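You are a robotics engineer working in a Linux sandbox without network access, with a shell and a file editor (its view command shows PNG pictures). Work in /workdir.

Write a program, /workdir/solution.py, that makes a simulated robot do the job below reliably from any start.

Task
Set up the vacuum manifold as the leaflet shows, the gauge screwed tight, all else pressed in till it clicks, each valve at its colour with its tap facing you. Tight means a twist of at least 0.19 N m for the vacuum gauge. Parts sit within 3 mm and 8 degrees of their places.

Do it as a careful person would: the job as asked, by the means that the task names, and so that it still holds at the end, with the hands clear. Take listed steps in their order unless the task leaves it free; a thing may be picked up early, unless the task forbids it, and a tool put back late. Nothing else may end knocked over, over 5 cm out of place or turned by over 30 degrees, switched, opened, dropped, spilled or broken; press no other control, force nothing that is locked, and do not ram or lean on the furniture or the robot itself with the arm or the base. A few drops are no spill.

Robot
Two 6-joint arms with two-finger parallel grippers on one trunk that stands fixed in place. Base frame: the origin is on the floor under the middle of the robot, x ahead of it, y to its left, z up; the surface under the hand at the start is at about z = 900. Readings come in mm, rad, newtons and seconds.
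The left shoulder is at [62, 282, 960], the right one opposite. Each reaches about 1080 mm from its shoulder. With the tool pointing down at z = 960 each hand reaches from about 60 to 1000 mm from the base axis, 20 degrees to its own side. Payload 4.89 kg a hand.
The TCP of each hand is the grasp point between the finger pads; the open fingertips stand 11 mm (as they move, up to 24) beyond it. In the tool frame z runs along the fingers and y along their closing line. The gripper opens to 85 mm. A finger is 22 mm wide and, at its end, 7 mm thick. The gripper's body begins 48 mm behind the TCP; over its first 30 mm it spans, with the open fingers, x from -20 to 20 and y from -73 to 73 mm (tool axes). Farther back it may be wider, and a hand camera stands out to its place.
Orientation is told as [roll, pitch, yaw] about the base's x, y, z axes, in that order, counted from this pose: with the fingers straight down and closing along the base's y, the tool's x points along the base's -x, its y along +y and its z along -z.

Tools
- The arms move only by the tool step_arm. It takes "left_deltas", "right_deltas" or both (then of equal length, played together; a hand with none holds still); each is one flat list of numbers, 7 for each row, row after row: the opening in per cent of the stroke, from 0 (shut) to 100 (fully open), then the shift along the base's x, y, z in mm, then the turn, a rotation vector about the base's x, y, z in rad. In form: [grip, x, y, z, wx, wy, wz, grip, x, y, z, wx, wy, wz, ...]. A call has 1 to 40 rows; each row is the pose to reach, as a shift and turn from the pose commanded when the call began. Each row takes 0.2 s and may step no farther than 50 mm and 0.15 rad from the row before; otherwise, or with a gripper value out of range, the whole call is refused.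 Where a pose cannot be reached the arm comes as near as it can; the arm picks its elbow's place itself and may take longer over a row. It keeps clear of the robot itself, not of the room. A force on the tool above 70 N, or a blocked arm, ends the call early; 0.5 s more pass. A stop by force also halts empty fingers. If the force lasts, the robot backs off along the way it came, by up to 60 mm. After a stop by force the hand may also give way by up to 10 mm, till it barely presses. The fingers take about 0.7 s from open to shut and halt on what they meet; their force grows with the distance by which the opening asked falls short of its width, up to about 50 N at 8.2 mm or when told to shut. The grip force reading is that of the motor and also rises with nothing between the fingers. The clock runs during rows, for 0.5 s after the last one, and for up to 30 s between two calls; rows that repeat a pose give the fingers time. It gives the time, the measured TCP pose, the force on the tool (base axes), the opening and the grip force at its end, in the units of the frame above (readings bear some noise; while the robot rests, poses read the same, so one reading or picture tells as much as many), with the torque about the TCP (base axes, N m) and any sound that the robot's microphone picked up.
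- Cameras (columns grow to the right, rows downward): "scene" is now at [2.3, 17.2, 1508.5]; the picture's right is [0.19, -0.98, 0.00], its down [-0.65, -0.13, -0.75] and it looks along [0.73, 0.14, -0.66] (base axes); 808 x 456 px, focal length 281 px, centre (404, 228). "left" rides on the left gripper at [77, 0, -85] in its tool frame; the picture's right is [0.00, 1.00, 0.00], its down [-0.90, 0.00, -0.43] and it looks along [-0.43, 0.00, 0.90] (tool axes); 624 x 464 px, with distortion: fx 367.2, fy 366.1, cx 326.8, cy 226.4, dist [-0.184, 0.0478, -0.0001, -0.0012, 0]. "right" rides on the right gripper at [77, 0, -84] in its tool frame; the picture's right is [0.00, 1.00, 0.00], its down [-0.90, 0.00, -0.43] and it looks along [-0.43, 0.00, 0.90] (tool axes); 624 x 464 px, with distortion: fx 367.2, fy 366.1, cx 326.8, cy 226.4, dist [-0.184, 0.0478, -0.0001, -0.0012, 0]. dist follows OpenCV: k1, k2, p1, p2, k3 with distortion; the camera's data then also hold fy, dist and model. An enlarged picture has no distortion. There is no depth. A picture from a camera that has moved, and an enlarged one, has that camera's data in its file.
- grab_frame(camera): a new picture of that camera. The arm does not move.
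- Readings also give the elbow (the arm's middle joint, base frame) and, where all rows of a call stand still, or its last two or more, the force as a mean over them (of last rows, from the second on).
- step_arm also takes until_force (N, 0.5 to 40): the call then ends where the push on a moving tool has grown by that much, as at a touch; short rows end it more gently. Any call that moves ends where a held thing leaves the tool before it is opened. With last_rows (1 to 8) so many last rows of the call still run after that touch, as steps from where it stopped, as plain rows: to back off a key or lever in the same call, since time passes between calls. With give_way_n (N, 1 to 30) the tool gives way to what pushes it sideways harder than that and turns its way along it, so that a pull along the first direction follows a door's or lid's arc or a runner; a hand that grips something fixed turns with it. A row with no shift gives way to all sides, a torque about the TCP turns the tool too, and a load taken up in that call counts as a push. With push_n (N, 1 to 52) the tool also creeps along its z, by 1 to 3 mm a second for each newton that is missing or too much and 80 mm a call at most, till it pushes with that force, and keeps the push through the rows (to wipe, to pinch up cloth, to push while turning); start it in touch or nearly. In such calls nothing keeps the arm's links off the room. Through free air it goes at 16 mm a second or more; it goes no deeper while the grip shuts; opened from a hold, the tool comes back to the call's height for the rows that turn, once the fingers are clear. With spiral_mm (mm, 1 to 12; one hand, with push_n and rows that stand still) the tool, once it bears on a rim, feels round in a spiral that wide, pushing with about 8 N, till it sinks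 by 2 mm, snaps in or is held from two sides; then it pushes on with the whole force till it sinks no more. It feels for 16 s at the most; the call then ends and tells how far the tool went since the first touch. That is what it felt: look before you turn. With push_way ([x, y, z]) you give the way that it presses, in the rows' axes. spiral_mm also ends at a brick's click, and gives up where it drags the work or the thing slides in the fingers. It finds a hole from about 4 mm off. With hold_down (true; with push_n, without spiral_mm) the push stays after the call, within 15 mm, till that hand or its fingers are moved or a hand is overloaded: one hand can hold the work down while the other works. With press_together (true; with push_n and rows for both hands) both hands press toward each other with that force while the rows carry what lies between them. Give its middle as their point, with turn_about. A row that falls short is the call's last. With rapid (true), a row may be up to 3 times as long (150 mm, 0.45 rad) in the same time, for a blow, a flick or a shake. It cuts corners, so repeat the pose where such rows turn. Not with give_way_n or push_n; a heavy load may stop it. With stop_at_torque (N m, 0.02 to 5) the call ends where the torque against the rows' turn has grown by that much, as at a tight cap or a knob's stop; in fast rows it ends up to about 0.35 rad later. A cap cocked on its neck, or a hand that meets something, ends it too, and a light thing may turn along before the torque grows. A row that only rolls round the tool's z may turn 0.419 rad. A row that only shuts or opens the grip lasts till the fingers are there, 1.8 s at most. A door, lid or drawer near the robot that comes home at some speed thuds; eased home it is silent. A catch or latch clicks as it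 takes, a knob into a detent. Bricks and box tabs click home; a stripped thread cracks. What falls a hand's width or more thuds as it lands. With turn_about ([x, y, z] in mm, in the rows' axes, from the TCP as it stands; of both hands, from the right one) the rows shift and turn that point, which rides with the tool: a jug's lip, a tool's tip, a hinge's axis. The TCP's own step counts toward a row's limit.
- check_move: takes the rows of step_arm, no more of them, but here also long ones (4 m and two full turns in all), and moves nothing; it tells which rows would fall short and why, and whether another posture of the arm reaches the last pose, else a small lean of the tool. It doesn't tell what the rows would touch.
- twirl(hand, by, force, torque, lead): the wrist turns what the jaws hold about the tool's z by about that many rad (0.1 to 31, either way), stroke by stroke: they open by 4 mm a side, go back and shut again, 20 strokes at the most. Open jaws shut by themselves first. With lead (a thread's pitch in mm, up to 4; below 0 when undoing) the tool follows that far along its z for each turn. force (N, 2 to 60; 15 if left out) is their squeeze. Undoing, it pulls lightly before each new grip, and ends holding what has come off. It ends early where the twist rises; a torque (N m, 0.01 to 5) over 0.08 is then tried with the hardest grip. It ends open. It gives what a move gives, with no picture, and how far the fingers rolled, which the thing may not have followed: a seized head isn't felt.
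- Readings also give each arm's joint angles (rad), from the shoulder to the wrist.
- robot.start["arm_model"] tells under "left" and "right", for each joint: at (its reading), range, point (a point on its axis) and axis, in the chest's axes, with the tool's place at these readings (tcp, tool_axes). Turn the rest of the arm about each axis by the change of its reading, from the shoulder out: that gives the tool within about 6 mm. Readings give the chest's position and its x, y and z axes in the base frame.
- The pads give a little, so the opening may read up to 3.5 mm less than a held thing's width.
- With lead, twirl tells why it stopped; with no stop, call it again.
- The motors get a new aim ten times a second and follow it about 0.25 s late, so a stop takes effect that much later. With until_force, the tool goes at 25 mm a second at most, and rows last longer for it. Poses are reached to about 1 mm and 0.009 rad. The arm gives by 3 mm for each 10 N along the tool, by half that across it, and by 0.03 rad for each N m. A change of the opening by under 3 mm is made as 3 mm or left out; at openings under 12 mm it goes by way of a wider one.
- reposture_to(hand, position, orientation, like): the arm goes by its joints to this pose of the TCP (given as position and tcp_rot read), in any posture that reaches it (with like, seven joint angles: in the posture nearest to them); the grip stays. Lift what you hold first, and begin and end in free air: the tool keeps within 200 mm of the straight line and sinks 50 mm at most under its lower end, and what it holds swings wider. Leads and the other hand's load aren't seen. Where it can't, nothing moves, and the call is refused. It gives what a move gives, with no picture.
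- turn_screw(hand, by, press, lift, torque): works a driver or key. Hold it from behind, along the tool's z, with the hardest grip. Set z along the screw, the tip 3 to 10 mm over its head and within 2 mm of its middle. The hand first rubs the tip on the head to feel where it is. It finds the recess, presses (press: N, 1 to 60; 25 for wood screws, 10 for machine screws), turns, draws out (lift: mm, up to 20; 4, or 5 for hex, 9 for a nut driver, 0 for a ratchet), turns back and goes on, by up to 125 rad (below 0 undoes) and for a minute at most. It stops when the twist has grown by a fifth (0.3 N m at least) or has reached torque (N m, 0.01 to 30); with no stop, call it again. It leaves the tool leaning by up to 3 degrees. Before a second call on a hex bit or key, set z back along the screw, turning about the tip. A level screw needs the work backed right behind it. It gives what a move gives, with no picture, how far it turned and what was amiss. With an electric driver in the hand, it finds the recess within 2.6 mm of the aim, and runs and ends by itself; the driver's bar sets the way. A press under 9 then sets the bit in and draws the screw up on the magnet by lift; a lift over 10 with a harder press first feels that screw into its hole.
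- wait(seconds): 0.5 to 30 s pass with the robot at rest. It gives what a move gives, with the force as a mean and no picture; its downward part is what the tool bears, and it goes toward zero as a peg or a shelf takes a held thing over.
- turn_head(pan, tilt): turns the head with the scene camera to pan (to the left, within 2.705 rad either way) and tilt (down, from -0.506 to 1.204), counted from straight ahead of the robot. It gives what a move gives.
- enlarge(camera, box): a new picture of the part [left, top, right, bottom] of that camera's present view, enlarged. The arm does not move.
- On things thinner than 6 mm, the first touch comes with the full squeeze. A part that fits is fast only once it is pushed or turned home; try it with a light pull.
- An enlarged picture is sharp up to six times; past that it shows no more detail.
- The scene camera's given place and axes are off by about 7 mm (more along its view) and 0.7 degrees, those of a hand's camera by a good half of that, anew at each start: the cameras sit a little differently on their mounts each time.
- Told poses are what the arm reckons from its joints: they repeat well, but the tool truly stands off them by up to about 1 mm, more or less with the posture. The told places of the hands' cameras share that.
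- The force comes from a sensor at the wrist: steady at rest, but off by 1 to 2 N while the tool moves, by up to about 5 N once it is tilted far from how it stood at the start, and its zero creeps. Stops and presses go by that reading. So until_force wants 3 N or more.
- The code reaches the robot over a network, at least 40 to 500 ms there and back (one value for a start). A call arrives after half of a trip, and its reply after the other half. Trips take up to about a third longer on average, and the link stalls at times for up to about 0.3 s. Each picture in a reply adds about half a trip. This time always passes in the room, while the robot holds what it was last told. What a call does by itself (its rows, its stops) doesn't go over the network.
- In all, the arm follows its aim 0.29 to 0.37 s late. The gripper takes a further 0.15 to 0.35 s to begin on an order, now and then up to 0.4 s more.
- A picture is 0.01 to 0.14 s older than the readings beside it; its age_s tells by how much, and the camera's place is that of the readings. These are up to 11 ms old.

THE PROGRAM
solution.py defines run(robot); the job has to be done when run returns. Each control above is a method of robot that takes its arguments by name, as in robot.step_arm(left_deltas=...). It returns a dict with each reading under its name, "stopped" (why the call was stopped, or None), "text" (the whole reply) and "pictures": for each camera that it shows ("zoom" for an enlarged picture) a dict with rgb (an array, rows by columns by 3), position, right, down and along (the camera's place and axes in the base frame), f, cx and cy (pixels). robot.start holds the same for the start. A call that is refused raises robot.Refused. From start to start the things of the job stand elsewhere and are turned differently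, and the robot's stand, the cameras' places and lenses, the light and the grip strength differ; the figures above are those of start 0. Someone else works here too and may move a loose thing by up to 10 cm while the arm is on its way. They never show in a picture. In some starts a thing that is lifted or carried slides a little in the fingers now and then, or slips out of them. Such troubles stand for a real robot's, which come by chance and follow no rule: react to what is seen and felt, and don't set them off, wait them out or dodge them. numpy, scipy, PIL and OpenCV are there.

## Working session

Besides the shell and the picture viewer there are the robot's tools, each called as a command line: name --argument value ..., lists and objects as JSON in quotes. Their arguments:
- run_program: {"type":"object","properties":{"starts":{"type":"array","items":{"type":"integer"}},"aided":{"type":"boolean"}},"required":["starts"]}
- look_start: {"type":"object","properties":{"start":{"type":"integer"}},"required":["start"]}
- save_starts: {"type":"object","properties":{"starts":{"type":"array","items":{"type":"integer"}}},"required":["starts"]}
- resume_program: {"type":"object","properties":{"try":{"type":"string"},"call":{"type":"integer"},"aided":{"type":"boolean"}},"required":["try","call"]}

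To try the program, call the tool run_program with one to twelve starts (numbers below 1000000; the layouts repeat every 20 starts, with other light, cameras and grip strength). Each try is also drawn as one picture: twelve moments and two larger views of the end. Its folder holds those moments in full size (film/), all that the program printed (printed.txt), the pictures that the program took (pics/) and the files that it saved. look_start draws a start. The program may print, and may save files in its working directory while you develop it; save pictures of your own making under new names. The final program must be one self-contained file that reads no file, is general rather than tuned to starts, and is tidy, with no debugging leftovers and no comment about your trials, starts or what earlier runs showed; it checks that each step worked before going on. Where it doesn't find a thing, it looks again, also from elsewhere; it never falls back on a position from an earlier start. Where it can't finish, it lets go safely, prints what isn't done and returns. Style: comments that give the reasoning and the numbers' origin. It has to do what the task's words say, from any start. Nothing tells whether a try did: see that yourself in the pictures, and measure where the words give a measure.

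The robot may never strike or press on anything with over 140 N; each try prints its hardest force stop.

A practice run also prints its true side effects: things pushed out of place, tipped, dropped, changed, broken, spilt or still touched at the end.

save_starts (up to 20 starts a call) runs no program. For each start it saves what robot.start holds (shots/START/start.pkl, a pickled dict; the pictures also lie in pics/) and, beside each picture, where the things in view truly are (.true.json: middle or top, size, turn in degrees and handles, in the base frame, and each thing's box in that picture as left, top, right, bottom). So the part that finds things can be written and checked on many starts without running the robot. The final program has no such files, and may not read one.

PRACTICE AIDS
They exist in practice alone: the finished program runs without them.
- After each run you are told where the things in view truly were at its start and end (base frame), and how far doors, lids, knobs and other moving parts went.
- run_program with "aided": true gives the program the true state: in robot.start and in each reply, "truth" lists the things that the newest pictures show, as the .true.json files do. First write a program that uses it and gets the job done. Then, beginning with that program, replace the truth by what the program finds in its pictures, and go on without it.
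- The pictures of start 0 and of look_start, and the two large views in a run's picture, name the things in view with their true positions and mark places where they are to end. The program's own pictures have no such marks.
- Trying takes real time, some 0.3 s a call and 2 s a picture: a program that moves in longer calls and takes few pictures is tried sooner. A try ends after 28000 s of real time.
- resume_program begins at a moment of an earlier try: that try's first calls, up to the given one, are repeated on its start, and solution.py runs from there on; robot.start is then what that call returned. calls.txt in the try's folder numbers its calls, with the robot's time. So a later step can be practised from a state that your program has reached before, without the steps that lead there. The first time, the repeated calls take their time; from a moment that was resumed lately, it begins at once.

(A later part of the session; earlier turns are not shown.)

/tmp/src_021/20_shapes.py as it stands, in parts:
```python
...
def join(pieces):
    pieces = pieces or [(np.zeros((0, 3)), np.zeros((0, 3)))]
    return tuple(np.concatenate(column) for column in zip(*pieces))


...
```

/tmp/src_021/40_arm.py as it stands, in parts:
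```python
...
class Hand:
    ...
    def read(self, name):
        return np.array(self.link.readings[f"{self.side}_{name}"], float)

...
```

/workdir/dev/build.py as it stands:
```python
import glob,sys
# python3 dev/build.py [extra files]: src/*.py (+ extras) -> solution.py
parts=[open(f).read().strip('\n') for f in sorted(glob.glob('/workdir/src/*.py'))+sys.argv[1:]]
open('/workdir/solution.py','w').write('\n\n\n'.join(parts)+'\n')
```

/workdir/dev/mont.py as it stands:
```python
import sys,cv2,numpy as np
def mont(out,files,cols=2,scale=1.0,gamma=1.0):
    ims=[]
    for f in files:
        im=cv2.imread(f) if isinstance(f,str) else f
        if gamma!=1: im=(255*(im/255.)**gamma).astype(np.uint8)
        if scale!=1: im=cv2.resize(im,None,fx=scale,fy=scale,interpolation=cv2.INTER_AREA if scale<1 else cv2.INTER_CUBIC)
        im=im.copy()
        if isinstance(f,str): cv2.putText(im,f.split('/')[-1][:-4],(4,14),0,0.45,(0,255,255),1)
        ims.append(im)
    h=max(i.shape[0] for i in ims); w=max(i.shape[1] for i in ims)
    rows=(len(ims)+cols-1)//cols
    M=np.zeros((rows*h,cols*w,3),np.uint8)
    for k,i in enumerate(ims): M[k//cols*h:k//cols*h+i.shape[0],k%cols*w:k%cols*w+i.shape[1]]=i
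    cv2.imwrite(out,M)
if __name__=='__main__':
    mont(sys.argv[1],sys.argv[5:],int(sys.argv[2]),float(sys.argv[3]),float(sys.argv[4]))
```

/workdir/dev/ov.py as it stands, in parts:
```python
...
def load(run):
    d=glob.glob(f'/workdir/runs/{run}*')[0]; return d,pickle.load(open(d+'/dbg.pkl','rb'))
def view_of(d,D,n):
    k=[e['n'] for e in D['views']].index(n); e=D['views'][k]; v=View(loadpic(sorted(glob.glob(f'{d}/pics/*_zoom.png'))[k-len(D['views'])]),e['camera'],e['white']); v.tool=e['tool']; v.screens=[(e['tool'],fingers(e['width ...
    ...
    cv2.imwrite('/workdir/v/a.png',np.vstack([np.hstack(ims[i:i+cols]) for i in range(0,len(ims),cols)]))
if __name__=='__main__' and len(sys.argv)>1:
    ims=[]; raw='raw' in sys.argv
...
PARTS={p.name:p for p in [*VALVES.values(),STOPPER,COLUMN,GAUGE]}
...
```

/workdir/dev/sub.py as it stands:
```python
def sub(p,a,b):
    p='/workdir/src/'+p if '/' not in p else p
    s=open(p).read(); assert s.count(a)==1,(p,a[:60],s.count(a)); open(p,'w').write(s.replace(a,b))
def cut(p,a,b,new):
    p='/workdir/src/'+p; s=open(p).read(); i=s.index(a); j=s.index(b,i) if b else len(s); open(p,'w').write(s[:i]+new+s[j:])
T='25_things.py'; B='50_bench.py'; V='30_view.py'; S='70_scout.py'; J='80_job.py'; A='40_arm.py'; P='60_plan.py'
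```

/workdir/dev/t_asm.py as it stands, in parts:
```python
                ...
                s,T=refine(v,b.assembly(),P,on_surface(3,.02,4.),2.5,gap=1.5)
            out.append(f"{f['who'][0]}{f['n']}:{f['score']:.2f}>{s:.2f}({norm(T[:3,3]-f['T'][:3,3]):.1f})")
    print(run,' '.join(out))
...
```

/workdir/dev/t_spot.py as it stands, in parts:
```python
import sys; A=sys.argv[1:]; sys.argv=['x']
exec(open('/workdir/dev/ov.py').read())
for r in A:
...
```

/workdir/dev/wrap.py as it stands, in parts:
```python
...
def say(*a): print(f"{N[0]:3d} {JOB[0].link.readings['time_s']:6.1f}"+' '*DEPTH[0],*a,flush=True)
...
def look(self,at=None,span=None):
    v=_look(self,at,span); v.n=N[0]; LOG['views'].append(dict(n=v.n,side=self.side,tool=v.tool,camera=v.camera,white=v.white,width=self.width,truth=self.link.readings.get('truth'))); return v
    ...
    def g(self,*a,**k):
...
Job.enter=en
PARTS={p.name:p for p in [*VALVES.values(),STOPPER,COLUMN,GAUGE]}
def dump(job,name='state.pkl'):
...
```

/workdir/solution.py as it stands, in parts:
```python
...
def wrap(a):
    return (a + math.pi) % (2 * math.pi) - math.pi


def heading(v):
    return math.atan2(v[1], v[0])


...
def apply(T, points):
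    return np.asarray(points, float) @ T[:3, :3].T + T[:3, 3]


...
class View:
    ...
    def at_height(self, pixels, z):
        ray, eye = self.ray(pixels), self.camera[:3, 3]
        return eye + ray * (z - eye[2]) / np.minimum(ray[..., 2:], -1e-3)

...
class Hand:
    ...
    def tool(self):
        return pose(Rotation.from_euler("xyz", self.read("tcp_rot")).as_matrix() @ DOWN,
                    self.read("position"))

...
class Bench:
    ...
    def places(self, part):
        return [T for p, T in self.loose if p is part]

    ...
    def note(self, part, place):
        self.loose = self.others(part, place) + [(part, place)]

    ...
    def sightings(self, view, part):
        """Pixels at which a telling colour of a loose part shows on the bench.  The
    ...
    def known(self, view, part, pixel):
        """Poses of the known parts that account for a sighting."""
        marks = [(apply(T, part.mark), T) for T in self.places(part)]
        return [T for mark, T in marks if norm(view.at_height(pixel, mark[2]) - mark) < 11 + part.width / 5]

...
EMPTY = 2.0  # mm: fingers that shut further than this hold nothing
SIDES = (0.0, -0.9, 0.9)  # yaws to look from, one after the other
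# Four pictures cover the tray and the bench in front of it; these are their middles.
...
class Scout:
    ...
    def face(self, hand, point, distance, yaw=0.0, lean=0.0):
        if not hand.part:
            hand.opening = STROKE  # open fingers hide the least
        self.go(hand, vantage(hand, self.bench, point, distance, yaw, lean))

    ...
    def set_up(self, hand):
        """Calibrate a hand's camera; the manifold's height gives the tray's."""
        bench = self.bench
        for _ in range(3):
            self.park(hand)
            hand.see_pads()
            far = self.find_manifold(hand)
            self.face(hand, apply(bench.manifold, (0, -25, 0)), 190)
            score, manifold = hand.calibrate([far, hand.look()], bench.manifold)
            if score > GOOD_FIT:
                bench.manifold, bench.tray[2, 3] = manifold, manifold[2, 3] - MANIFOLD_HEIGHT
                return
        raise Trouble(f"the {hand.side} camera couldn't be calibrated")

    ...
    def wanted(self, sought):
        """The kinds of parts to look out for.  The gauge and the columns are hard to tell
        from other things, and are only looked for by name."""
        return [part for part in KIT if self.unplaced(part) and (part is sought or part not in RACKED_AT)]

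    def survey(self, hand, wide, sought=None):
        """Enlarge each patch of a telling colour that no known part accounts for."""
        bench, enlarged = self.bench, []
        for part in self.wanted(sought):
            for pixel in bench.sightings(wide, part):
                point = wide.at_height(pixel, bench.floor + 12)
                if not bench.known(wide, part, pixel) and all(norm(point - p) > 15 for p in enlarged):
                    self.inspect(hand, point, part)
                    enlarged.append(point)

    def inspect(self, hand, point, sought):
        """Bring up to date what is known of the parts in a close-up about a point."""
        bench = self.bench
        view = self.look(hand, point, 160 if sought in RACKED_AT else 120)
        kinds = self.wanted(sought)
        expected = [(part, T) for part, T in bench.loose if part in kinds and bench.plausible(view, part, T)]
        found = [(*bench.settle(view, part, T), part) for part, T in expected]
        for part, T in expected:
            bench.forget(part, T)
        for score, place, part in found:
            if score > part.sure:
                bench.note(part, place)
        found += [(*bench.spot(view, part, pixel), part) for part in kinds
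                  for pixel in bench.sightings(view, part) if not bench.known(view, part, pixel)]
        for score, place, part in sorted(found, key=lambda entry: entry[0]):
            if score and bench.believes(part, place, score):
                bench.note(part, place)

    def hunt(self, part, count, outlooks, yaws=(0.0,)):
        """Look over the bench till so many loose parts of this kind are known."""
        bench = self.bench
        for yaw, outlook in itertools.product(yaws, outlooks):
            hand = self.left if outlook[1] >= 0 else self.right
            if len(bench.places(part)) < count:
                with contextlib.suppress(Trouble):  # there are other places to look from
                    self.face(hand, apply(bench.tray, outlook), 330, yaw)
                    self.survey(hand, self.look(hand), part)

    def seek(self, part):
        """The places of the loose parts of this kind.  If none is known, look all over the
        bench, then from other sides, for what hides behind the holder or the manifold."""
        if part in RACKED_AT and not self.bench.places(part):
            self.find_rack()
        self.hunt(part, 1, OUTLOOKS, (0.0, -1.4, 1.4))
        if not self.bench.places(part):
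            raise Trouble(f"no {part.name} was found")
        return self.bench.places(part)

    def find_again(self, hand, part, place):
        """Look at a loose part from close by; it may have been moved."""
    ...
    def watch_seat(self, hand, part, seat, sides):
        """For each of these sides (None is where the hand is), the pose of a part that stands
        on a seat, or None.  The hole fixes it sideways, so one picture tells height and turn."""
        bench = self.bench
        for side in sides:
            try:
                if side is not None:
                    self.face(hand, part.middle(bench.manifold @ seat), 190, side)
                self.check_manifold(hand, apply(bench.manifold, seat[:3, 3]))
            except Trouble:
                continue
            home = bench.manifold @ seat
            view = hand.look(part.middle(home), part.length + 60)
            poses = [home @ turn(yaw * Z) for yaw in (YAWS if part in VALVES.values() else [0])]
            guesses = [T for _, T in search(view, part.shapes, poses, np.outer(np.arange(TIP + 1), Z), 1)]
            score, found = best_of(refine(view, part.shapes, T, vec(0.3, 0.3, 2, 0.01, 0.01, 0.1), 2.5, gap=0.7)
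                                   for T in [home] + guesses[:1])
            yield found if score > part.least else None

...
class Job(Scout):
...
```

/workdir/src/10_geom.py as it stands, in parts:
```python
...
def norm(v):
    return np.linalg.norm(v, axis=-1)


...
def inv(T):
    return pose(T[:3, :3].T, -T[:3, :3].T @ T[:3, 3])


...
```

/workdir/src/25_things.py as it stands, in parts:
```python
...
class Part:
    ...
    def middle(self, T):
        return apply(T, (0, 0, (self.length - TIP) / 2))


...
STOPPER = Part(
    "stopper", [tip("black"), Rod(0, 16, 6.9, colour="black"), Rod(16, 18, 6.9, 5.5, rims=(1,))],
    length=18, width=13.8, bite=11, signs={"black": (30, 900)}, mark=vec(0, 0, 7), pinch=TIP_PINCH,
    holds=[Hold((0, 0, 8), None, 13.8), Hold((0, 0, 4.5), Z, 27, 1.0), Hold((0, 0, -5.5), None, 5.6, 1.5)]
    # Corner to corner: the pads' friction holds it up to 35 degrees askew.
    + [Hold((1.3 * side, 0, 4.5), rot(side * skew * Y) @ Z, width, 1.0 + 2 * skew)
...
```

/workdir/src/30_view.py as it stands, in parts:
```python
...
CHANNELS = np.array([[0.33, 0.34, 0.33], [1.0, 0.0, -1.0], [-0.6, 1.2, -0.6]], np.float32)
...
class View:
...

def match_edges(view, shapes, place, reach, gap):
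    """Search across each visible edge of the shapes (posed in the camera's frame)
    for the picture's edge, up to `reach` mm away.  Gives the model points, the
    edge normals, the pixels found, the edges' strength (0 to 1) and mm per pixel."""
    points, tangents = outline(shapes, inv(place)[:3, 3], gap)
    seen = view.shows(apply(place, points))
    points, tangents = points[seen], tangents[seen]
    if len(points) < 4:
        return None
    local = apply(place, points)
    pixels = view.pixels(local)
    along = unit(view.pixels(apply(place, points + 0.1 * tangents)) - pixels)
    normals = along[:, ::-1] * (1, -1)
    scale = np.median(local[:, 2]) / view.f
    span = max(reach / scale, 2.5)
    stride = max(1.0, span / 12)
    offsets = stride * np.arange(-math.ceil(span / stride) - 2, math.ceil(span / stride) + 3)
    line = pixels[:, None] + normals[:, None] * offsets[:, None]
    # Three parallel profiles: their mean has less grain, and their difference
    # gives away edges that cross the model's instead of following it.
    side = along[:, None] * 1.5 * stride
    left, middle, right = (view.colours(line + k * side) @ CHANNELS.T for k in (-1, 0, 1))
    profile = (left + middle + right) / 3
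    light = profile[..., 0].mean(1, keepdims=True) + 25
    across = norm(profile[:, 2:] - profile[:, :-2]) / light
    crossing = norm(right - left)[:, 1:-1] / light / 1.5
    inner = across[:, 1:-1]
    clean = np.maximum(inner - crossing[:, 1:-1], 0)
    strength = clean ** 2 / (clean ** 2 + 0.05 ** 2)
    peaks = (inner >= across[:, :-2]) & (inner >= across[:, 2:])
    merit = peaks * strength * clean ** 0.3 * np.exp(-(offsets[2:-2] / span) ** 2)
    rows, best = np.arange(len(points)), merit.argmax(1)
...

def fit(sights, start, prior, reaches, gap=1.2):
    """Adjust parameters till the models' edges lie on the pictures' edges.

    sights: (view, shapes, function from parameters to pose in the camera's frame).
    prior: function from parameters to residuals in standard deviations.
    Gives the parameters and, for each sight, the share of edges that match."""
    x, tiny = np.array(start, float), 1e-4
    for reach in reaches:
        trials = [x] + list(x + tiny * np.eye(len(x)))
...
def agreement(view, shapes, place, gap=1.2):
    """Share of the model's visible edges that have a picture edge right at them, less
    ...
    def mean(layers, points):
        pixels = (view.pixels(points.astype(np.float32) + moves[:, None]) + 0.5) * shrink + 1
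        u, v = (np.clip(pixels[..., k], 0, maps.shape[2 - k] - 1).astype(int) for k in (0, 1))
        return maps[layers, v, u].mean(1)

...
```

View /workdir/v/a.png

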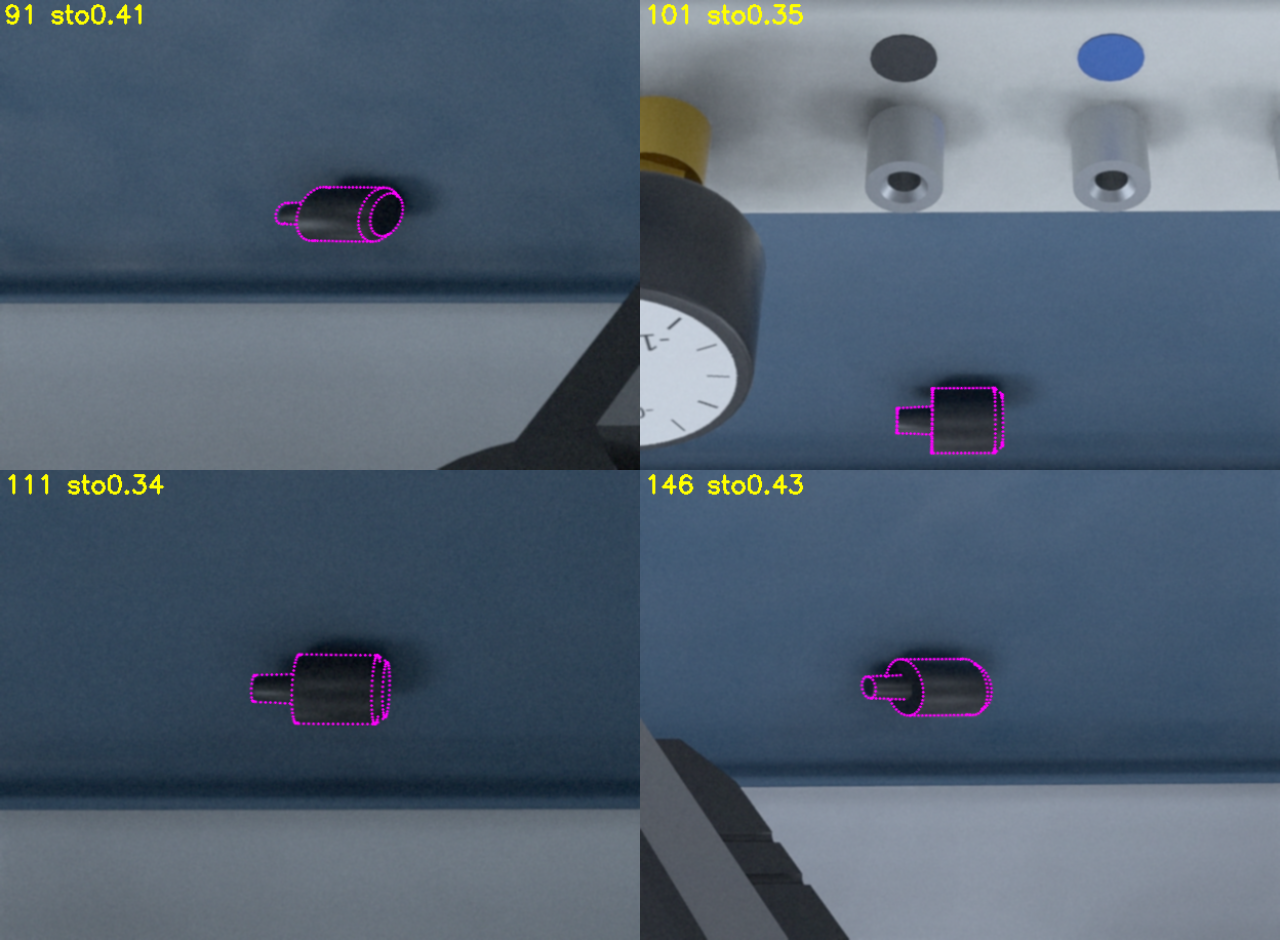

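```bash
cd /workdir && cat dev/t_spot.py; cat dev/lib.py | head -40; cat > dev/t_fits.py <<'E'
# best settle score per view & place, with how near it is to a fit that scored well in the same run
exec(open('/workdir/dev/ov.py').read().replace("__name__=='__main__'","0"))
name=sys.argv[1]
for run in sys.argv[2:]:
    d,D=load(run); F=[f for f in D['fits'] if f['who']=='settle' and name in f['name']]
    mid=lambda f:PARTS[f['name']].middle(f['T'])
    good=[f for f in F if f['score']>0.5]; out={}
    for f in F:
        k=(f['n'],f['name'],tuple(np.round(mid(f)[:2]/25).astype(int)))
        if f['score']>out.get(k,{'score':0})['score']: out[k]=f
    near=lambda f:any(g['name']==f['name'] and norm(mid(g)-mid(f))<15 for g in good)
    print(run,'white',D['views'][12]['white'].round(),'true',' '.join(f"{f['n']}:{f['score']:.2f}" for f in out.values() if near(f)))
    print('   other',' '.join(f"{f['n']}:{f['score']:.2f}{mid(f).round().astype(int)}" for f in out.values() if not near(f) and f['score']>0.15))
E
python3 dev/t_fits.py stopper 023_start41 023_start42 023_start43 023_start44 019_start51 019_start40 019_start53 022_start0 022_start11 022_start13
```

```text
import sys; A=sys.argv[1:]; sys.argv=['x']
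exec(open('/workdir/dev/ov.py').read())
for r in A:
    d,D=load(r); dumps=sorted((int(f.split('/s')[-1][:-4]),f) for f in glob.glob(d+'/s[0-9]*.pkl'))
    ns=sorted({f['n'] for f in D['fits'] if f['who']=='settle' and f['name']=='stopper' and f['score']>.36})
    for n in ns:
        b=bench_of(([f for k,f in dumps if k<=n] or [dumps[0][1]])[-1]); b.loose=[]; v=view_of(d,D,n); v.screens+=b.screens()
        for px in b.sightings(v,STOPPER):
            R=[b.settle(v,STOPPER,T) for T in itertools.islice(b.guesses(v,STOPPER,px),6)]
            s,T=best_of(R)
            if s>.25: w,W=best_of((a,U) for a,U in R if angle(U[:3,2],T[:3,2])>.6); print(r[-2:],n,f'{s:.2f}',desc(STOPPER,T),'|',f'{w:.2f}',W is not None and desc(STOPPER,W))
import glob,pickle,sys,json,time
sys.path.insert(0,'/workdir/dev')
from mont import mont
for _f in sorted(glob.glob('/workdir/src/*.py')): exec(compile(open(_f).read(),_f,'exec'))
np.set_printoptions(precision=2,suppress=True,linewidth=160)
def told(pic): return pose(Rotation.from_matrix(np.stack([pic['right'],pic['down'],pic['along']],1)).as_matrix(),pic['position'])
def loadpic(path):
    p=json.load(open(path[:-4]+'.json')); p={k:(np.array(v) if isinstance(v,list) else v) for k,v in p.items()}; p['rgb']=cv2.imread(path)[...,::-1].copy(); return p
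def draw(view,items,gamma=0.7,gap=0.6):
    im=(255*(np.clip(view.rgb[...,::-1],0,255)/255)**gamma).astype(np.uint8).copy()
    for shapes,place in items:
        P,_=outline(shapes,inv(place)[:3,3],gap); L=apply(place,P)
        if len(P)==0: continue
        for u in view.pixels(L[view.shows(L)]): cv2.circle(im,(int(u[0]*16),int(u[1]*16)),12,(255,0,255),-1,cv2.LINE_AA,4)
    return im
def geofit(make,g0,viewsets,reaches=(1.5,1,.6,.4,.3,.3),gap=0.8,sig=None):
    """joint fit of geometry g and a free pose per (view,place)"""
    g=np.array(g0,float); places=[p.copy() for _,p in viewsets]; n=len(g)
    for reach in reaches:
        rows=[];rhs=[];N=n+6*len(places)
        for k,(v,_) in enumerate(viewsets):
            pl=places[k]; sh=make(g); m=match_edges(v,sh,pl,reach,gap)
            if not m: continue
            P,nr,fo,st,sc=m; e=((v.pixels(apply(pl,P))-fo)*nr).sum(1)*sc
            J=np.zeros((len(P),N)); eye=inv(pl)[:3,3]
            from scipy.spatial import cKDTree
            A,At=join([s.edges(eye,gap) for s in sh]); idx=cKDTree(np.c_[A]).query(P)[1]
            for i in range(n):
                for d in(1e-3,-1e-3):
                    B,_=join([s.edges(eye,gap) for s in make(g+d*np.eye(n)[i])])
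                    if len(B)==len(A): J[:,i]=(((v.pixels(apply(pl,B[idx]))-fo)*nr).sum(1)*sc-e)/d; break
            for i in range(6): J[:,n+6*k+i]=(((v.pixels(apply(pl@step6(1e-4*np.eye(6)[i]),P))-fo)*nr).sum(1)*sc-e)/1e-4
            w=np.sqrt(st)/(1+(e/max(.3*reach,.6*sc))**2)/(.05+.5*sc)
            rows.append(J*w[:,None]); rhs.append(-e*w)
        J=np.vstack(rows+[np.diag(np.r_[1/np.array(sig if sig is not None else [1.]*n),np.tile([.3,.3,.3,5,5,5],len(places))])]); r=np.concatenate(rhs+[np.zeros(N)])
        d=np.linalg.lstsq(J,r,rcond=None)[0]; g+=d[:n]
        places=[p@step6(d[n+6*k:n+6*k+6]) for k,p in enumerate(places)]
    return g,places
import os
def logs(pattern='runs/01[012]_start*'):
023_start41 white [122. 134. 149.] true 31:0.65 31:0.48 32:0.45 32:0.50 37:0.66 61:0.61 61:0.42 93:0.67 93:0.33 104:0.70 108:0.69
   other 
023_start42 white [101. 110. 119.] true 31:0.55 32:0.53 61:0.67 72:0.68 76:0.00 76:0.45 76:0.61 103:0.71 135:0.60 146:0.60 150:0.69
   other 98:0.15[816 488 912]
023_start43 white [116. 132. 145.] true 31:0.40 31:0.64 33:0.65 61:0.63 61:0.58 61:0.30 72:0.66 76:0.00 101:0.66 106:0.70 139:0.48 150:0.58 154:0.65
   other 33:0.26[815 507 924] 33:0.15[820 516 912] 95:0.24[819 508 918]
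023_start44 white [103. 115. 126.] true 31:0.38 32:0.33 32:0.48 35:0.47 35:0.33 63:0.53 63:0.38 74:0.10 91:0.41 100:0.69 101:0.35 111:0.34 131:0.28 146:0.43 153:0.71 186:0.66
   other 32:0.17[818 304 912] 35:0.18[817 305 913] 36:0.15[678 361 933] 37:0.21[802 457 915] 39:0.17[816 304 913] 92:0.21[659 357 924] 94:0.18[801 456 914] 95:0.15[665 458 915] 96:0.16[819 304 912] 110:0.17[618 181 916] 110:0.19[622 193 919] 112:0.17[618 -48 912] 113:0.22[828 279 915] 117:0.16[809 460 912] 119:0.18[808 459 912] 120:0.24[674 360 933] 123:0.15[800 456 918] 124:0.18[829 481 912] 124:0.22[802 457 916] 127:0.20[605 -53 915] 130:0.29[831 287 911] 130:0.15[824 290 911] 145:0.22[656 -88 918] 148:0.22[637 -70 912] 148:0.35[652 -73 919]
019_start51 white [124. 135. 149.] true 31:0.60 32:0.61 34:0.55 36:0.20 60:0.66 71:0.67 75:0.71 109:0.66 120:0.68 124:0.70
   other 32:0.15[773 412 924] 33:0.32[735 360 908] 36:0.35[737 364 908] 75:0.17[596 -13 914] 75:0.16[602 -12 908]
019_start40 white [157. 159. 167.] true 31:0.61 31:0.44 32:0.86 35:0.60 64:0.64 75:0.67 79:0.67 112:0.69
   other 38:0.17[572 247 918] 39:0.17[573 247 912] 64:0.26[623 468 931] 79:0.18[497  -4 915]
019_start53 white [116. 128. 138.] true 35:0.54 35:0.34 37:0.40 63:0.66 74:0.68 78:0.68 97:0.38 109:0.56 116:0.67 127:0.61 127:0.49 151:0.36 151:0.27 189:0.48 189:0.60 197:0.56 197:0.46 208:0.50 212:0.58 244:0.66
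   other 96:0.22[808 420 908] 96:0.31[837 414 909] 96:0.20[828 412 933] 107:0.22[771 229 909] 110:0.34[962 384 915] 110:0.20[966 388 911] 110:0.16[963 384 914] 111:0.24[776 244 912] 111:0.19[772 229 917] 127:0.25[624  13 914] 164:0.22[809 418 909] 164:0.35[837 411 909] 166:0.19[828 493 912] 167:0.26[809 419 909] 167:0.29[837 412 909] 167:0.16[826 414 931] 176:0.16[905 357 909] 177:0.29[965 386 915] 177:0.23[960 381 913] 177:0.22[967 388 911] 177:0.15[905 366 909] 178:0.26[967 388 911] 178:0.28[964 385 914] 178:0.19[960 386 915] 182:0.24[809 415 909] 182:0.33[825 409 933] 188:0.28[816 418 909] 188:0.18[801 410 915] 194:0.16[700 244 911] 194:0.19[761 244 911] 212:0.15[696  75 915]
022_start0 white [128. 142. 152.] true 33:0.67 33:0.50 34:0.51 34:0.28 36:0.67 40:0.78 71:0.48 72:0.66 76:0.65 91:0.48 105:0.72 105:0.46 106:0.58 106:0.41 108:0.59 165:0.50 167:0.64 180:0.47 193:0.63 194:0.59 196:0.60 199:0.72 199:0.42 199:0.18 200:0.61 214:0.54 262:0.47 264:0.63 284:0.59 288:0.59 331:0.63 332:0.43 333:0.66 353:0.71 353:0.44 354:0.44 354:0.60 355:0.59 405:0.77 405:0.60 407:0.42 408:0.64 410:0.63 423:0.51 433:0.58 433:0.40 435:0.61 465:0.55
   other 33:0.16[607 463 930] 80:0.17[670 317 918] 86:0.29[614 336 912] 86:0.21[610 335 912] 86:0.24[610 338 912] 87:0.23[614 335 916] 87:0.21[612 335 912] 87:0.26[612 338 912] 89:0.16[569 218 962] 97:0.19[606 337 913] 105:0.21[623 465 933] 106:0.31[631 470 924] 108:0.19[622 465 934] 118:0.16[545 359 912] 119:0.15[549 349 912] 119:0.24[602 459 914] 120:0.16[545 359 912] 121:0.18[545 358 912] 123:0.16[545 359 912] 123:0.17[601 459 912] 128:0.16[604 464 912] 138:0.25[673 -55 912] 138:0.24[622 -24 918] 141:0.20[672 -51 912] 141:0.23[622 -24 918] 163:0.15[653 302 918] 163:0.18[670 316 918] 167:0.16[607 463 930] 170:0.19[574 248 914] 176:0.26[614 335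 912] 176:0.21[611 335 912] 178:0.24[569 218 962] 182:0.18[570 216 959] 186:0.20[609 335 912] 186:0.22[610 338 912] 186:0.35[615 337 912] 186:0.17[569 227 917] 187:0.17[569   8 916] 191:0.15[669 319 918] 193:0.26[606 461 924] 193:0.25[625 466 933] 194:0.16[604 470 932] 194:0.24[625 466 933] 196:0.20[623 465 934] 200:0.22[626 466 933] 205:0.18[546 358 912] 206:0.17[546 358 912] 207:0.16[545 359 912] 210:0.17[546 358 912] 214:0.17[673 -43 912] 216:0.21[673 -51 911] 218:0.18[569   0 911] 218:0.16[646 -14 912] 219:0.21[673 -51 911] 219:0.15[646 -15 912] 220:0.17[569   0 911] 222:0.17[572  -8 916] 226:0.34[ 697 -113  916] 241:0.23[ 942 -108  907] 241:0.20[ 937 -117  907] 272:0.18[610 338 912] 274:0.16[569 219 962] 276:0.21[565   5 918] 278:0.15[568 229 917] 283:0.22[626 466 933] 284:0.25[625 466 933] 288:0.21[626 466 933] 293:0.17[546 358 912] 294:0.30[513  -5 912] 296:0.18[546 358 912] 298:0.16[546 359 912] 304:0.19[569   0 912] 304:0.16[562   0 911] 306:0.37[583 -14 912] 310:0.21[ 942 -116  907] 310:0.27[ 932 -109  907] 345:0.18[569   9 912] 346:0.18[654 328 912] 353:0.24[625 466 933] 354:0.20[623 465 933] 355:0.25[625 466 933] 367:0.16[546 359 912] 368:0.21[599 386 914] 371:0.17[546 358 912] 372:0.20[597 369 915] 372:0.16[600 397 913] 378:0.17[569   1 912] 381:0.15[571  -4 919] 385:0.20[539  35 918] 408:0.15[607 467 930] 410:0.16[607 463 930] 418:0.17[610 337 913] 418:0.23[608 338 913] 418:0.18[614 334 917] 427:0.24[611 338 912] 432:0.25[625 466 934] 433:0.20[623 465 934] 435:0.23[625 466 934] 443:0.22[603 414 912] 443:0.18[546 358 912] 445:0.17[546 358 912] 451:0.17[599 421 914] 451:0.16[597 410 916] 451:0.17[546 358 912] 456:0.26[454  -9 908] 469:0.18[569   0 912] 472:0.15[553  31 914]
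022_start11 white [130. 143. 155.] true 30:0.58 32:0.63 78:0.79 97:0.76 232:0.82 255:0.75 314:0.79 398:0.80 481:0.80 501:0.75
   other 31:0.15[728 361 933] 33:0.16[728 361 933] 64:0.16[672 189 915] 70:0.17[728 360 933] 77:0.18[728 360 933] 84:0.21[669 171 965] 86:0.17[668 177 917] 88:0.16[ 742 -211  949] 96:0.16[706 411 933] 96:0.29[705 364 933] 96:0.24[726 359 933] 96:0.22[726 416 933] 114:0.24[ 746 -213  952] 119:0.17[670 -61 912] 130:0.24[709 287 913] 130:0.23[714 284 913] 132:0.17[669 169 959] 132:0.19[672 195 919] 133:0.17[668 173 920] 135:0.17[668 -43 918] 143:0.22[725 359 933] 143:0.21[725 416 933] 145:0.23[705 411 933] 145:0.22[725 359 933] 145:0.21[724 415 933] 149:0.28[706 411 924] 149:0.18[705 364 933] 149:0.22[725 359 933] 149:0.26[724 415 933] 169:0.30[670 -50 912] 171:0.27[ 742 -214  952] 172:0.16[668 -50 912] 174:0.17[670 -61 912] 185:0.16[ 757 -294  950] 224:0.17[728 361 933] 227:0.16[610 363 918] 229:0.17[728 361 933] 230:0.16[672 190 913] 238:0.19[669 -46 919] 239:0.20[669 177 918] 248:0.23[725 416 934] 248:0.25[725 360 934] 251:0.22[726 359 933] 251:0.22[723 415 934] 254:0.23[726 416 934] 254:0.23[726 359 933] 260:0.28[557   7 912] 306:0.17[729 361 933] 310:0.17[729 361 933] 310:0.16[737 422 931] 313:0.18[729 361 933] 321:0.16[669 175 918] 323:0.18[669 176 962] 332:0.22[726 359 933] 332:0.25[725 416 933] 334:0.22[726 359 933] 334:0.26[725 416 933] 335:0.23[726 359 933] 335:0.24[725 416 933] 341:0.27[557   7 914] 358:0.16[670 -61 912] 358:0.18[671 -64 913] 392:0.16[707 413 930] 403:0.16[669 175 963] 405:0.16[669 175 963] 415:0.25[725 359 934] 415:0.22[723 415 934] 422:0.41[551  10 910] 423:0.26[563   4 909] 423:0.33[556   7 915] 439:0.24[669 -50 912] 439:0.29[707 -92 919] 498:0.27[707 410 925] 498:0.23[725 359 934] 500:0.21[726 416 934] 500:0.23[725 359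 934] 523:0.20[672 -58 917]
022_start13 white [128. 136. 149.] true 30:0.52 31:0.61 67:0.53 67:0.49 98:0.66 99:0.58 100:0.60 114:0.38 118:0.27 122:0.24 129:0.34 129:0.44 130:0.43 130:0.30 223:0.54 229:0.45 229:0.42 229:0.25 242:0.54 242:0.37 245:0.46 284:0.50 286:0.51 287:0.53 293:0.53 295:0.54 300:0.50 300:0.14 302:0.48 302:0.15 303:0.46 303:0.14 307:0.40 317:0.36 320:0.35 338:0.40 338:0.39 354:0.47 354:0.53 407:0.57 416:0.54 417:0.59 418:0.58 420:0.54 421:0.56 424:0.49 424:0.31 428:0.51 428:0.26 446:0.41 446:0.34 447:0.26 447:0.41 452:0.33 452:0.38 466:0.40 466:0.27 482:0.49 502:0.48 535:0.53 538:0.49 541:0.56 541:0.47 547:0.43 566:0.37 569:0.34 571:0.32 577:0.39 593:0.37 593:0.32 593:0.22 609:0.48 609:0.54 653:0.54 659:0.56 662:0.56 665:0.50 665:0.17 665:0.21 666:0.48 666:0.13 682:0.40 682:0.32 685:0.32 685:0.40 690:0.40 690:0.40 708:0.38 708:0.35 708:0.19 724:0.44 724:0.49 738:0.57 778:0.57 788:0.48 788:0.13 791:0.35 791:0.13 792:0.50 792:0.14 810:0.36 813:0.32 815:0.38 816:0.33 828:0.39 828:0.36
   other 65:0.15[828 410 933] 70:0.15[828 410 933] 73:0.16[806 407 929] 73:0.19[828 409 933] 83:0.16[769 236 912] 84:0.29[965 383 914] 84:0.32[959 379 912] 86:0.28[964 383 914] 86:0.31[959 379 912] 87:0.28[965 383 914] 87:0.27[962 381 914] 89:0.30[964 383 914] 89:0.18[971 389 911] 89:0.22[961 382 915] 91:0.28[965 383 914] 91:0.23[960 379 912] 94:0.25[ 811 -114  912] 94:0.20[768   2 913] 98:0.18[805 413 933] 98:0.25[824 408 933] 99:0.25[825 408 933] 104:0.24[825 408 933] 120:0.19[ 850 -241  947] 124:0.28[ 843 -233  946] 124:0.19[ 849 -240  947] 125:0.18[ 842 -232  946] 125:0.18[ 849 -240  947] 126:0.24[ 838 -230  946] 126:0.19[ 849 -240  947] 127:0.22[ 842 -233  946] 128:0.30[ 838 -230  946] 128:0.19[ 849 -240  947] 133:0.31[ 839 -231  946] 133:0.19[ 849 -240  947] 145:0.17[709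 -88 917] 147:0.17[767 -33 915] 255:0.28[964 383 915] 255:0.32[959 379 912] 257:0.28[964 384 914] 257:0.32[959 379 912] 260:0.18[768   7 913] 261:0.29[964 384 915] 261:0.22[959 379 912] 263:0.30[964 384 915] 264:0.19[ 804 -153  917] 265:0.27[964 384 915] 265:0.29[959 379 912] 268:0.28[964 384 915] 268:0.31[959 379 912] 270:0.28[964 384 915] 270:0.30[959 379 912] 271:0.28[964 384 915] 271:0.30[959 379 912] 273:0.29[964 384 914] 299:0.24[ 812 -180  949] 299:0.24[ 839 -230  946] 301:0.19[ 813 -181  946] 301:0.26[ 810 -176  946] 304:0.25[ 812 -180  949] 305:0.24[ 842 -130  946] 305:0.22[ 834 -122  948] 305:0.22[ 810 -181  949] 306:0.24[ 811 -180  949] 309:0.15[802 417 911] 310:0.25[ 840 -127  945] 310:0.28[ 835 -121  945] 310:0.23[ 812 -180  949] 311:0.23[ 810 -181  949] 311:0.23[ 840 -231  946] 312:0.25[ 812 -180  949] 313:0.26[708  47 916] 314:0.26[ 811 -180  949] 315:0.25[ 812 -180  949] 315:0.26[ 839 -230  946] 316:0.24[ 812 -180  949] 319:0.26[ 811 -180  949] 319:0.25[ 839 -230  946] 324:0.39[ 810 -175  947] 325:0.24[ 812 -179  949] 325:0.26[ 839 -230  946] 329:0.28[ 816 -190  951] 330:0.17[ 816 -190  951] 332:0.17[772 -15 912] 334:0.38[ 816 -191  951] 338:0.28[ 809 -199  947] 338:0.19[ 816 -198  946] 374:0.24[ 804 -126  917] 377:0.17[800 345 915] 378:0.16[768 227 916] 379:0.28[964 384 915] 382:0.22[768 226 917] 383:0.29[964 384 915] 383:0.24[958 379 912] 385:0.30[964 384 915] 391:0.38[ 805 -124  916] 396:0.29[964 384 915] 396:0.30[958 379 912] 397:0.29[964 384 915] 397:0.15[971 390 911] 400:0.29[964 384 915] 400:0.30[958 379 912] 400:0.15[971 390 911] 425:0.15[802 397 911] 426:0.22[ 812 -180  949] 429:0.25[ 812 -180  949] 429:0.25[ 839 -230  946] 430:0.24[ 812 -180  949] 432:0.25[ 812 -180  949] 432:0.25[ 840 -231  946] 434:0.25[ 812 -180  949] 435:0.25[ 812 -180  949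] 435:0.26[ 839 -231  946] 436:0.29[ 812 -180  949] 439:0.21[708  56 914] 440:0.27[ 811 -180  949] 440:0.25[ 839 -230  946] 441:0.25[ 812 -180  949] 441:0.25[ 840 -231  946] 443:0.24[ 812 -180  949] 448:0.25[ 812 -180  949] 448:0.25[ 839 -230  946] 449:0.26[ 812 -180  949] 449:0.26[ 839 -231  946] 451:0.25[ 812 -180  949] 451:0.28[ 839 -231  946] 456:0.17[ 807 -184  946] 456:0.18[ 816 -191  951] 457:0.15[ 807 -184  946] 457:0.38[ 816 -190  951] 459:0.15[770  -1 911] 461:0.20[ 853 -247  952] 462:0.15[ 820 -194  952] 466:0.25[ 813 -194  946] 466:0.29[ 809 -197  947] 466:0.23[990 293 911] 466:0.45[976 293 913] 466:0.20[982 282 915] 507:0.15[768   7 913] 513:0.28[965 384 915] 513:0.22[959 378 913] 516:0.28[965 383 915] 516:0.27[959 379 913] 518:0.28[965 384 915] 518:0.21[959 378 913] 521:0.29[965 384 915] 521:0.30[959 379 912] 528:0.28[965 384 915] 528:0.30[959 379 913] 542:0.16[1079  440  907] 548:0.24[ 812 -180  949] 548:0.24[ 840 -230  946] 549:0.23[ 841 -131  946] 549:0.23[ 836 -127  948] 549:0.23[ 812 -180  949] 550:0.25[ 812 -180  949] 551:0.24[ 812 -180  949] 552:0.18[797 385 914] 552:0.15[797 410 914] 554:0.25[ 812 -180  949] 556:0.25[ 812 -180  949] 557:0.25[ 810 -179  946] 558:0.25[ 812 -180  949] 558:0.25[ 840 -230  946] 559:0.26[ 812 -180  949] 560:0.25[ 812 -180  949] 560:0.26[ 840 -230  946] 562:0.25[ 812 -180  949] 562:0.26[ 840 -231  946] 564:0.25[ 812 -180  949] 564:0.25[ 839 -231  946] 567:0.23[ 812 -180  949] 570:0.25[708  45 916] 571:0.16[796 340 916] 573:0.25[ 812 -180  949] 578:0.20[710 180 913] 578:0.19[708  56 915] 584:0.15[ 807 -185  946] 586:0.24[ 816 -190  951] 587:0.37[783 -16 912] 589:0.37[ 816 -192  951] 593:0.21[ 814 -197  945] 593:0.28[ 809 -197  947] 593:0.21[990 283 911] 593:0.25[981 295 911] 593:0.21[987 286 911] 593:0.29[962 184 915] 633:0.30[963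 383 915] 633:0.16[960 382 915] 636:0.20[768 226 917] 637:0.30[963 383 915] 638:0.30[963 383 915] 638:0.16[961 381 912] 639:0.30[963 383 915] 639:0.17[960 382 915] 640:0.30[963 383 915] 640:0.28[961 381 915] 641:0.30[963 383 915] 641:0.36[958 378 913] 642:0.20[768   1 913] 643:0.22[768   1 913] 645:0.19[768   7 914] 648:0.24[967 386 914] 667:0.23[ 811 -181  949] 667:0.24[ 813 -180  949] 667:0.26[ 841 -231  946] 672:0.22[ 811 -181  949] 672:0.25[ 813 -180  949] 672:0.24[ 840 -231  946] 673:0.23[ 811 -181  949] 673:0.25[ 813 -180  949] 673:0.27[ 841 -231  946] 675:0.25[ 813 -180  949] 675:0.22[ 811 -181  949] 675:0.26[ 841 -230  946] 677:0.27[ 812 -180  949] 678:0.24[ 810 -180  946] 678:0.25[ 813 -180  949] 679:0.26[ 812 -180  949] 679:0.25[ 841 -232  946] 680:0.24[ 810 -179  946] 680:0.25[ 813 -180  949] 680:0.26[ 841 -230  946] 681:0.23[ 811 -181  949] 681:0.26[ 813 -180  949] 681:0.26[ 841 -230  946] 682:0.16[799 399 915] 683:0.24[ 811 -178  946] 683:0.24[ 813 -180  949] 683:0.26[ 841 -231  946] 685:0.20[796 406 916] 686:0.23[ 811 -181  949] 686:0.25[ 813 -180  949] 689:0.26[ 812 -180  949] 694:0.25[ 813 -180  949] 694:0.23[ 811 -181  949] 698:0.27[ 816 -190  951] 708:0.29[ 808 -197  947] 708:0.23[ 813 -194  946] 708:0.20[989 285 911] 708:0.23[986 284 911] 708:0.37[982 292 911] 708:0.15[978 221 912] 708:0.25[962 185 915] 749:0.19[768 226 917] 750:0.15[768   2 914] 754:0.29[964 384 915] 754:0.29[959 379 913] 754:0.15[971 390 911] 756:0.23[ 804 -157  918] 759:0.30[964 384 915] 760:0.29[964 384 915] 760:0.26[959 379 913] 761:0.28[964 384 915] 765:0.23[966 386 911] 774:0.18[768 226 917] 775:0.19[795  44 960] 787:0.23[ 811 -180  949] 789:0.21[ 836 -126  945] 789:0.20[ 839 -130  946] 789:0.23[ 811 -180  949] 790:0.24[ 811 -180  949] 790:0.24[ 839 -230  947] 795:0.24[ 811 -180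  949] 795:0.24[ 839 -230  947] 796:0.25[ 811 -180  949] 797:0.26[ 811 -180  949] 798:0.33[711  49 912] 799:0.25[ 811 -180  949] 799:0.26[ 839 -230  947] 801:0.25[ 811 -180  949] 802:0.25[ 811 -180  949] 802:0.25[ 840 -231  946] 803:0.24[ 812 -180  949] 803:0.25[ 839 -230  947] 805:0.25[ 811 -180  949] 806:0.23[ 810 -181  949] 806:0.25[ 839 -230  947] 808:0.26[ 811 -180  949] 808:0.25[ 839 -230  947] 809:0.16[707 183 915] 813:0.15[798 449 912] 814:0.25[ 811 -180  949] 814:0.38[ 839 -231  947] 815:0.15[799 415 913] 820:0.34[ 816 -190  951] 822:0.24[ 816 -190  951] 823:0.26[ 821 -193  952] 824:0.28[ 816 -190  951] 828:0.19[ 813 -196  946] 828:0.26[ 809 -200  947]
```

```bash
cd /workdir && cat > dev/t_fits.py <<'E'
# agreement of true and false stopper fits under variants of the light offset
exec(open('/workdir/dev/ov.py').read().replace("__name__=='__main__'","0"))
import inspect
src=open('/workdir/src/30_view.py').read(); a=src.index('def match_edges'); b=src.index('def fit(')
def variant(*subs):
    s=src[a:b]
    for x,y in subs: assert x in s; s=s.replace(x,y)
    exec(s,globals())
sets={'true':[],'false':[]}
for run in sys.argv[1:]:
    d,D=load(run); F=[f for f in D['fits'] if f['who']=='settle' and f['name']=='stopper']
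    mid=lambda f:STOPPER.middle(f['T']); good=[f for f in F if f['score']>0.5]; out={}
    for f in F:
        k=(f['n'],tuple(np.round(mid(f)[:2]/25).astype(int)))
        if f['score']>out.get(k,{'score':0})['score']: out[k]=f
    seen=set()
    for f in out.values():
        t=any(norm(mid(g)-mid(f))<2.5 and g['T'][:3,2]@f['T'][:3,2]>.97 for g in good); fa=all(norm(mid(g)-mid(f))>15 for g in good) and f['score']>.27
        key=(tuple(np.round(mid(f)/6)),round(f['score']*25))
        if (t and f['score']<.5 or fa) and key not in seen:
            seen.add(key); v=view_of(d,D,f['n']); sets['true' if t else 'false'].append((v,f['T']))
for name,subs in [('now',[]),('w.15',[('+ 25','+ 0.15 * view.white.mean()')]),('w.08',[('+ 25','+ 0.08 * view.white.mean()')]),('chroma',[('@ CHANNELS.T','@ (CHANNELS*[[.7],[1.6],[1.6]]).T.astype(np.float32)'),('profile[..., 0].mean','1/.7*profile[..., 0].mean')]),
   ('stride',[('stride = max(1.0,','stride = max(1.5,')])]:
    variant(*subs)
    print(name,*[f"{k} n{len(S)} {np.percentile([agreement(v,STOPPER.shapes,inv(v.camera)@T) for v,T in S],[0,10,50,90,100])}" for k,S in sets.items()])
E
python3 dev/t_fits.py 023_start41 023_start42 023_start43 023_start44 019_start51 019_start53 022_start0 022_start11 022_start13
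```

```text
now true n28 [0.   0.28 0.42 0.51 0.6 ] false n48 [0.04 0.06 0.28 0.36 0.4 ]
w.15 true n28 [0.   0.29 0.43 0.52 0.6 ] false n48 [0.04 0.06 0.28 0.37 0.41]
w.08 true n28 [0.   0.3  0.44 0.54 0.61] false n48 [0.04 0.06 0.29 0.38 0.44]
chroma true n28 [0.   0.27 0.42 0.51 0.57] false n48 [0.04 0.05 0.26 0.33 0.4 ]
stride true n28 [0.   0.29 0.43 0.52 0.59] false n48 [0.04 0.06 0.28 0.37 0.41]
```

```bash
cd /workdir && python3 - <<'E'
exec(open('/workdir/dev/sub.py').read())
cut(S,'    def survey(','    def inspect(','''    def survey(self, hand, wide, sought=None):
        """Enlarge each patch of a telling colour that no known part accounts for.  Gives
        the doubtful finds of the sought part, best first."""
        bench, enlarged, doubts = self.bench, [], []
        for part in self.wanted(sought):
            for pixel in bench.sightings(wide, part):
                point = wide.at_height(pixel, bench.floor + 12)
                if not bench.known(wide, part, pixel) and all(norm(point - p) > 15 for p in enlarged):
                    doubts += self.inspect(hand, point, part)
                    enlarged.append(point)
        return [place for score, place, part in sorted(doubts, key=lambda entry: -entry[0]) if part is sought]

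''')
sub(S,'''        """Bring up to date what is known of the parts in a close-up about a point."""''','''        """Bring up to date what is known of the parts in a close-up about a point.  Gives
        (agreement, pose, part) of the finds that are too faint to go by."""''')
sub(S,'''                bench.note(part, place)

    def hunt(''','''                bench.note(part, place)
        return [(score, place, part) for score, place, part in found if 0.6 * part.least < score <= part.least]

    def hunt(''')
cut(S,'    def hunt(','    def seek(','''    def nearer(self, point):
        return self.left if apply(inv(self.bench.tray), point)[1] > -20 else self.right

    def hunt(self, part, count, outlooks, yaws=(0.0,)):
        """Look over the bench till so many loose parts of this kind are known.  In dim
        light a part and a shadow look alike from afar, so the camera goes close."""
        bench = self.bench
        for yaw, outlook in itertools.product(yaws, apply(bench.tray, outlooks)):
            doubts = []
            if len(bench.places(part)) < count:
                with contextlib.suppress(Trouble):  # there are other places to look from
                    hand = self.nearer(outlook)
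                    self.face(hand, outlook, 330, yaw)
                    doubts = self.survey(hand, self.look(hand), part)
            for point in map(part.middle, doubts[:2]):
                if len(bench.places(part)) < count:
                    with contextlib.suppress(Trouble):
                        self.face(self.nearer(point), point, CLOSE, yaw)
                        self.inspect(self.nearer(point), point, part)

''')
sub(S,'''SIDES = (0.0''','''CLOSE = 190  # mm from the camera, at which the fingers still clear all that stands on the tray
SIDES = (0.0''')
sub(S,'(0, -25, 0)), 190)','(0, -25, 0)), CLOSE)')
sub(S,'bench.manifold @ seat), 190, side)','bench.manifold @ seat), CLOSE, side)')
sub(J,'''                bench.note(part, place)
                return self.find_again(hand, part, place)''','''                bench.note(part, place)
                self.face(hand, part.middle(place), CLOSE, heading(-hand.aim[:3, 0]))
                return self.find_again(hand, part, place)''')
w=open('dev/wrap.py').read()
w=w.replace("PARTS={p.name",'''_ph=Job.press_home
def ph(self,hand,home):
    P=[]; pl=hand.play
    def play(*a,**k):
        r=pl(*a,**k); P.append(f"{hand.tool[2,3]-home[2,3]:.1f}:{hand.read('wrist_force')[2]:.0f}"+'*'*('heard' in r['text'])+'!'*bool(r['stopped'])); return r
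    hand.play=play
    try: return _ph(self,hand,home)
    finally: del hand.play; say('  press',hand.part and hand.part.name,*P)
Job.press_home=ph
PARTS={p.name''',1)
open('dev/wrap.py','w').write(w)
E
python3 dev/build.py dev/wrap.py && python3 -m pyflakes solution.py 2>/dev/null | head; python3 -c "import solution"
```

```text
(no output)
```

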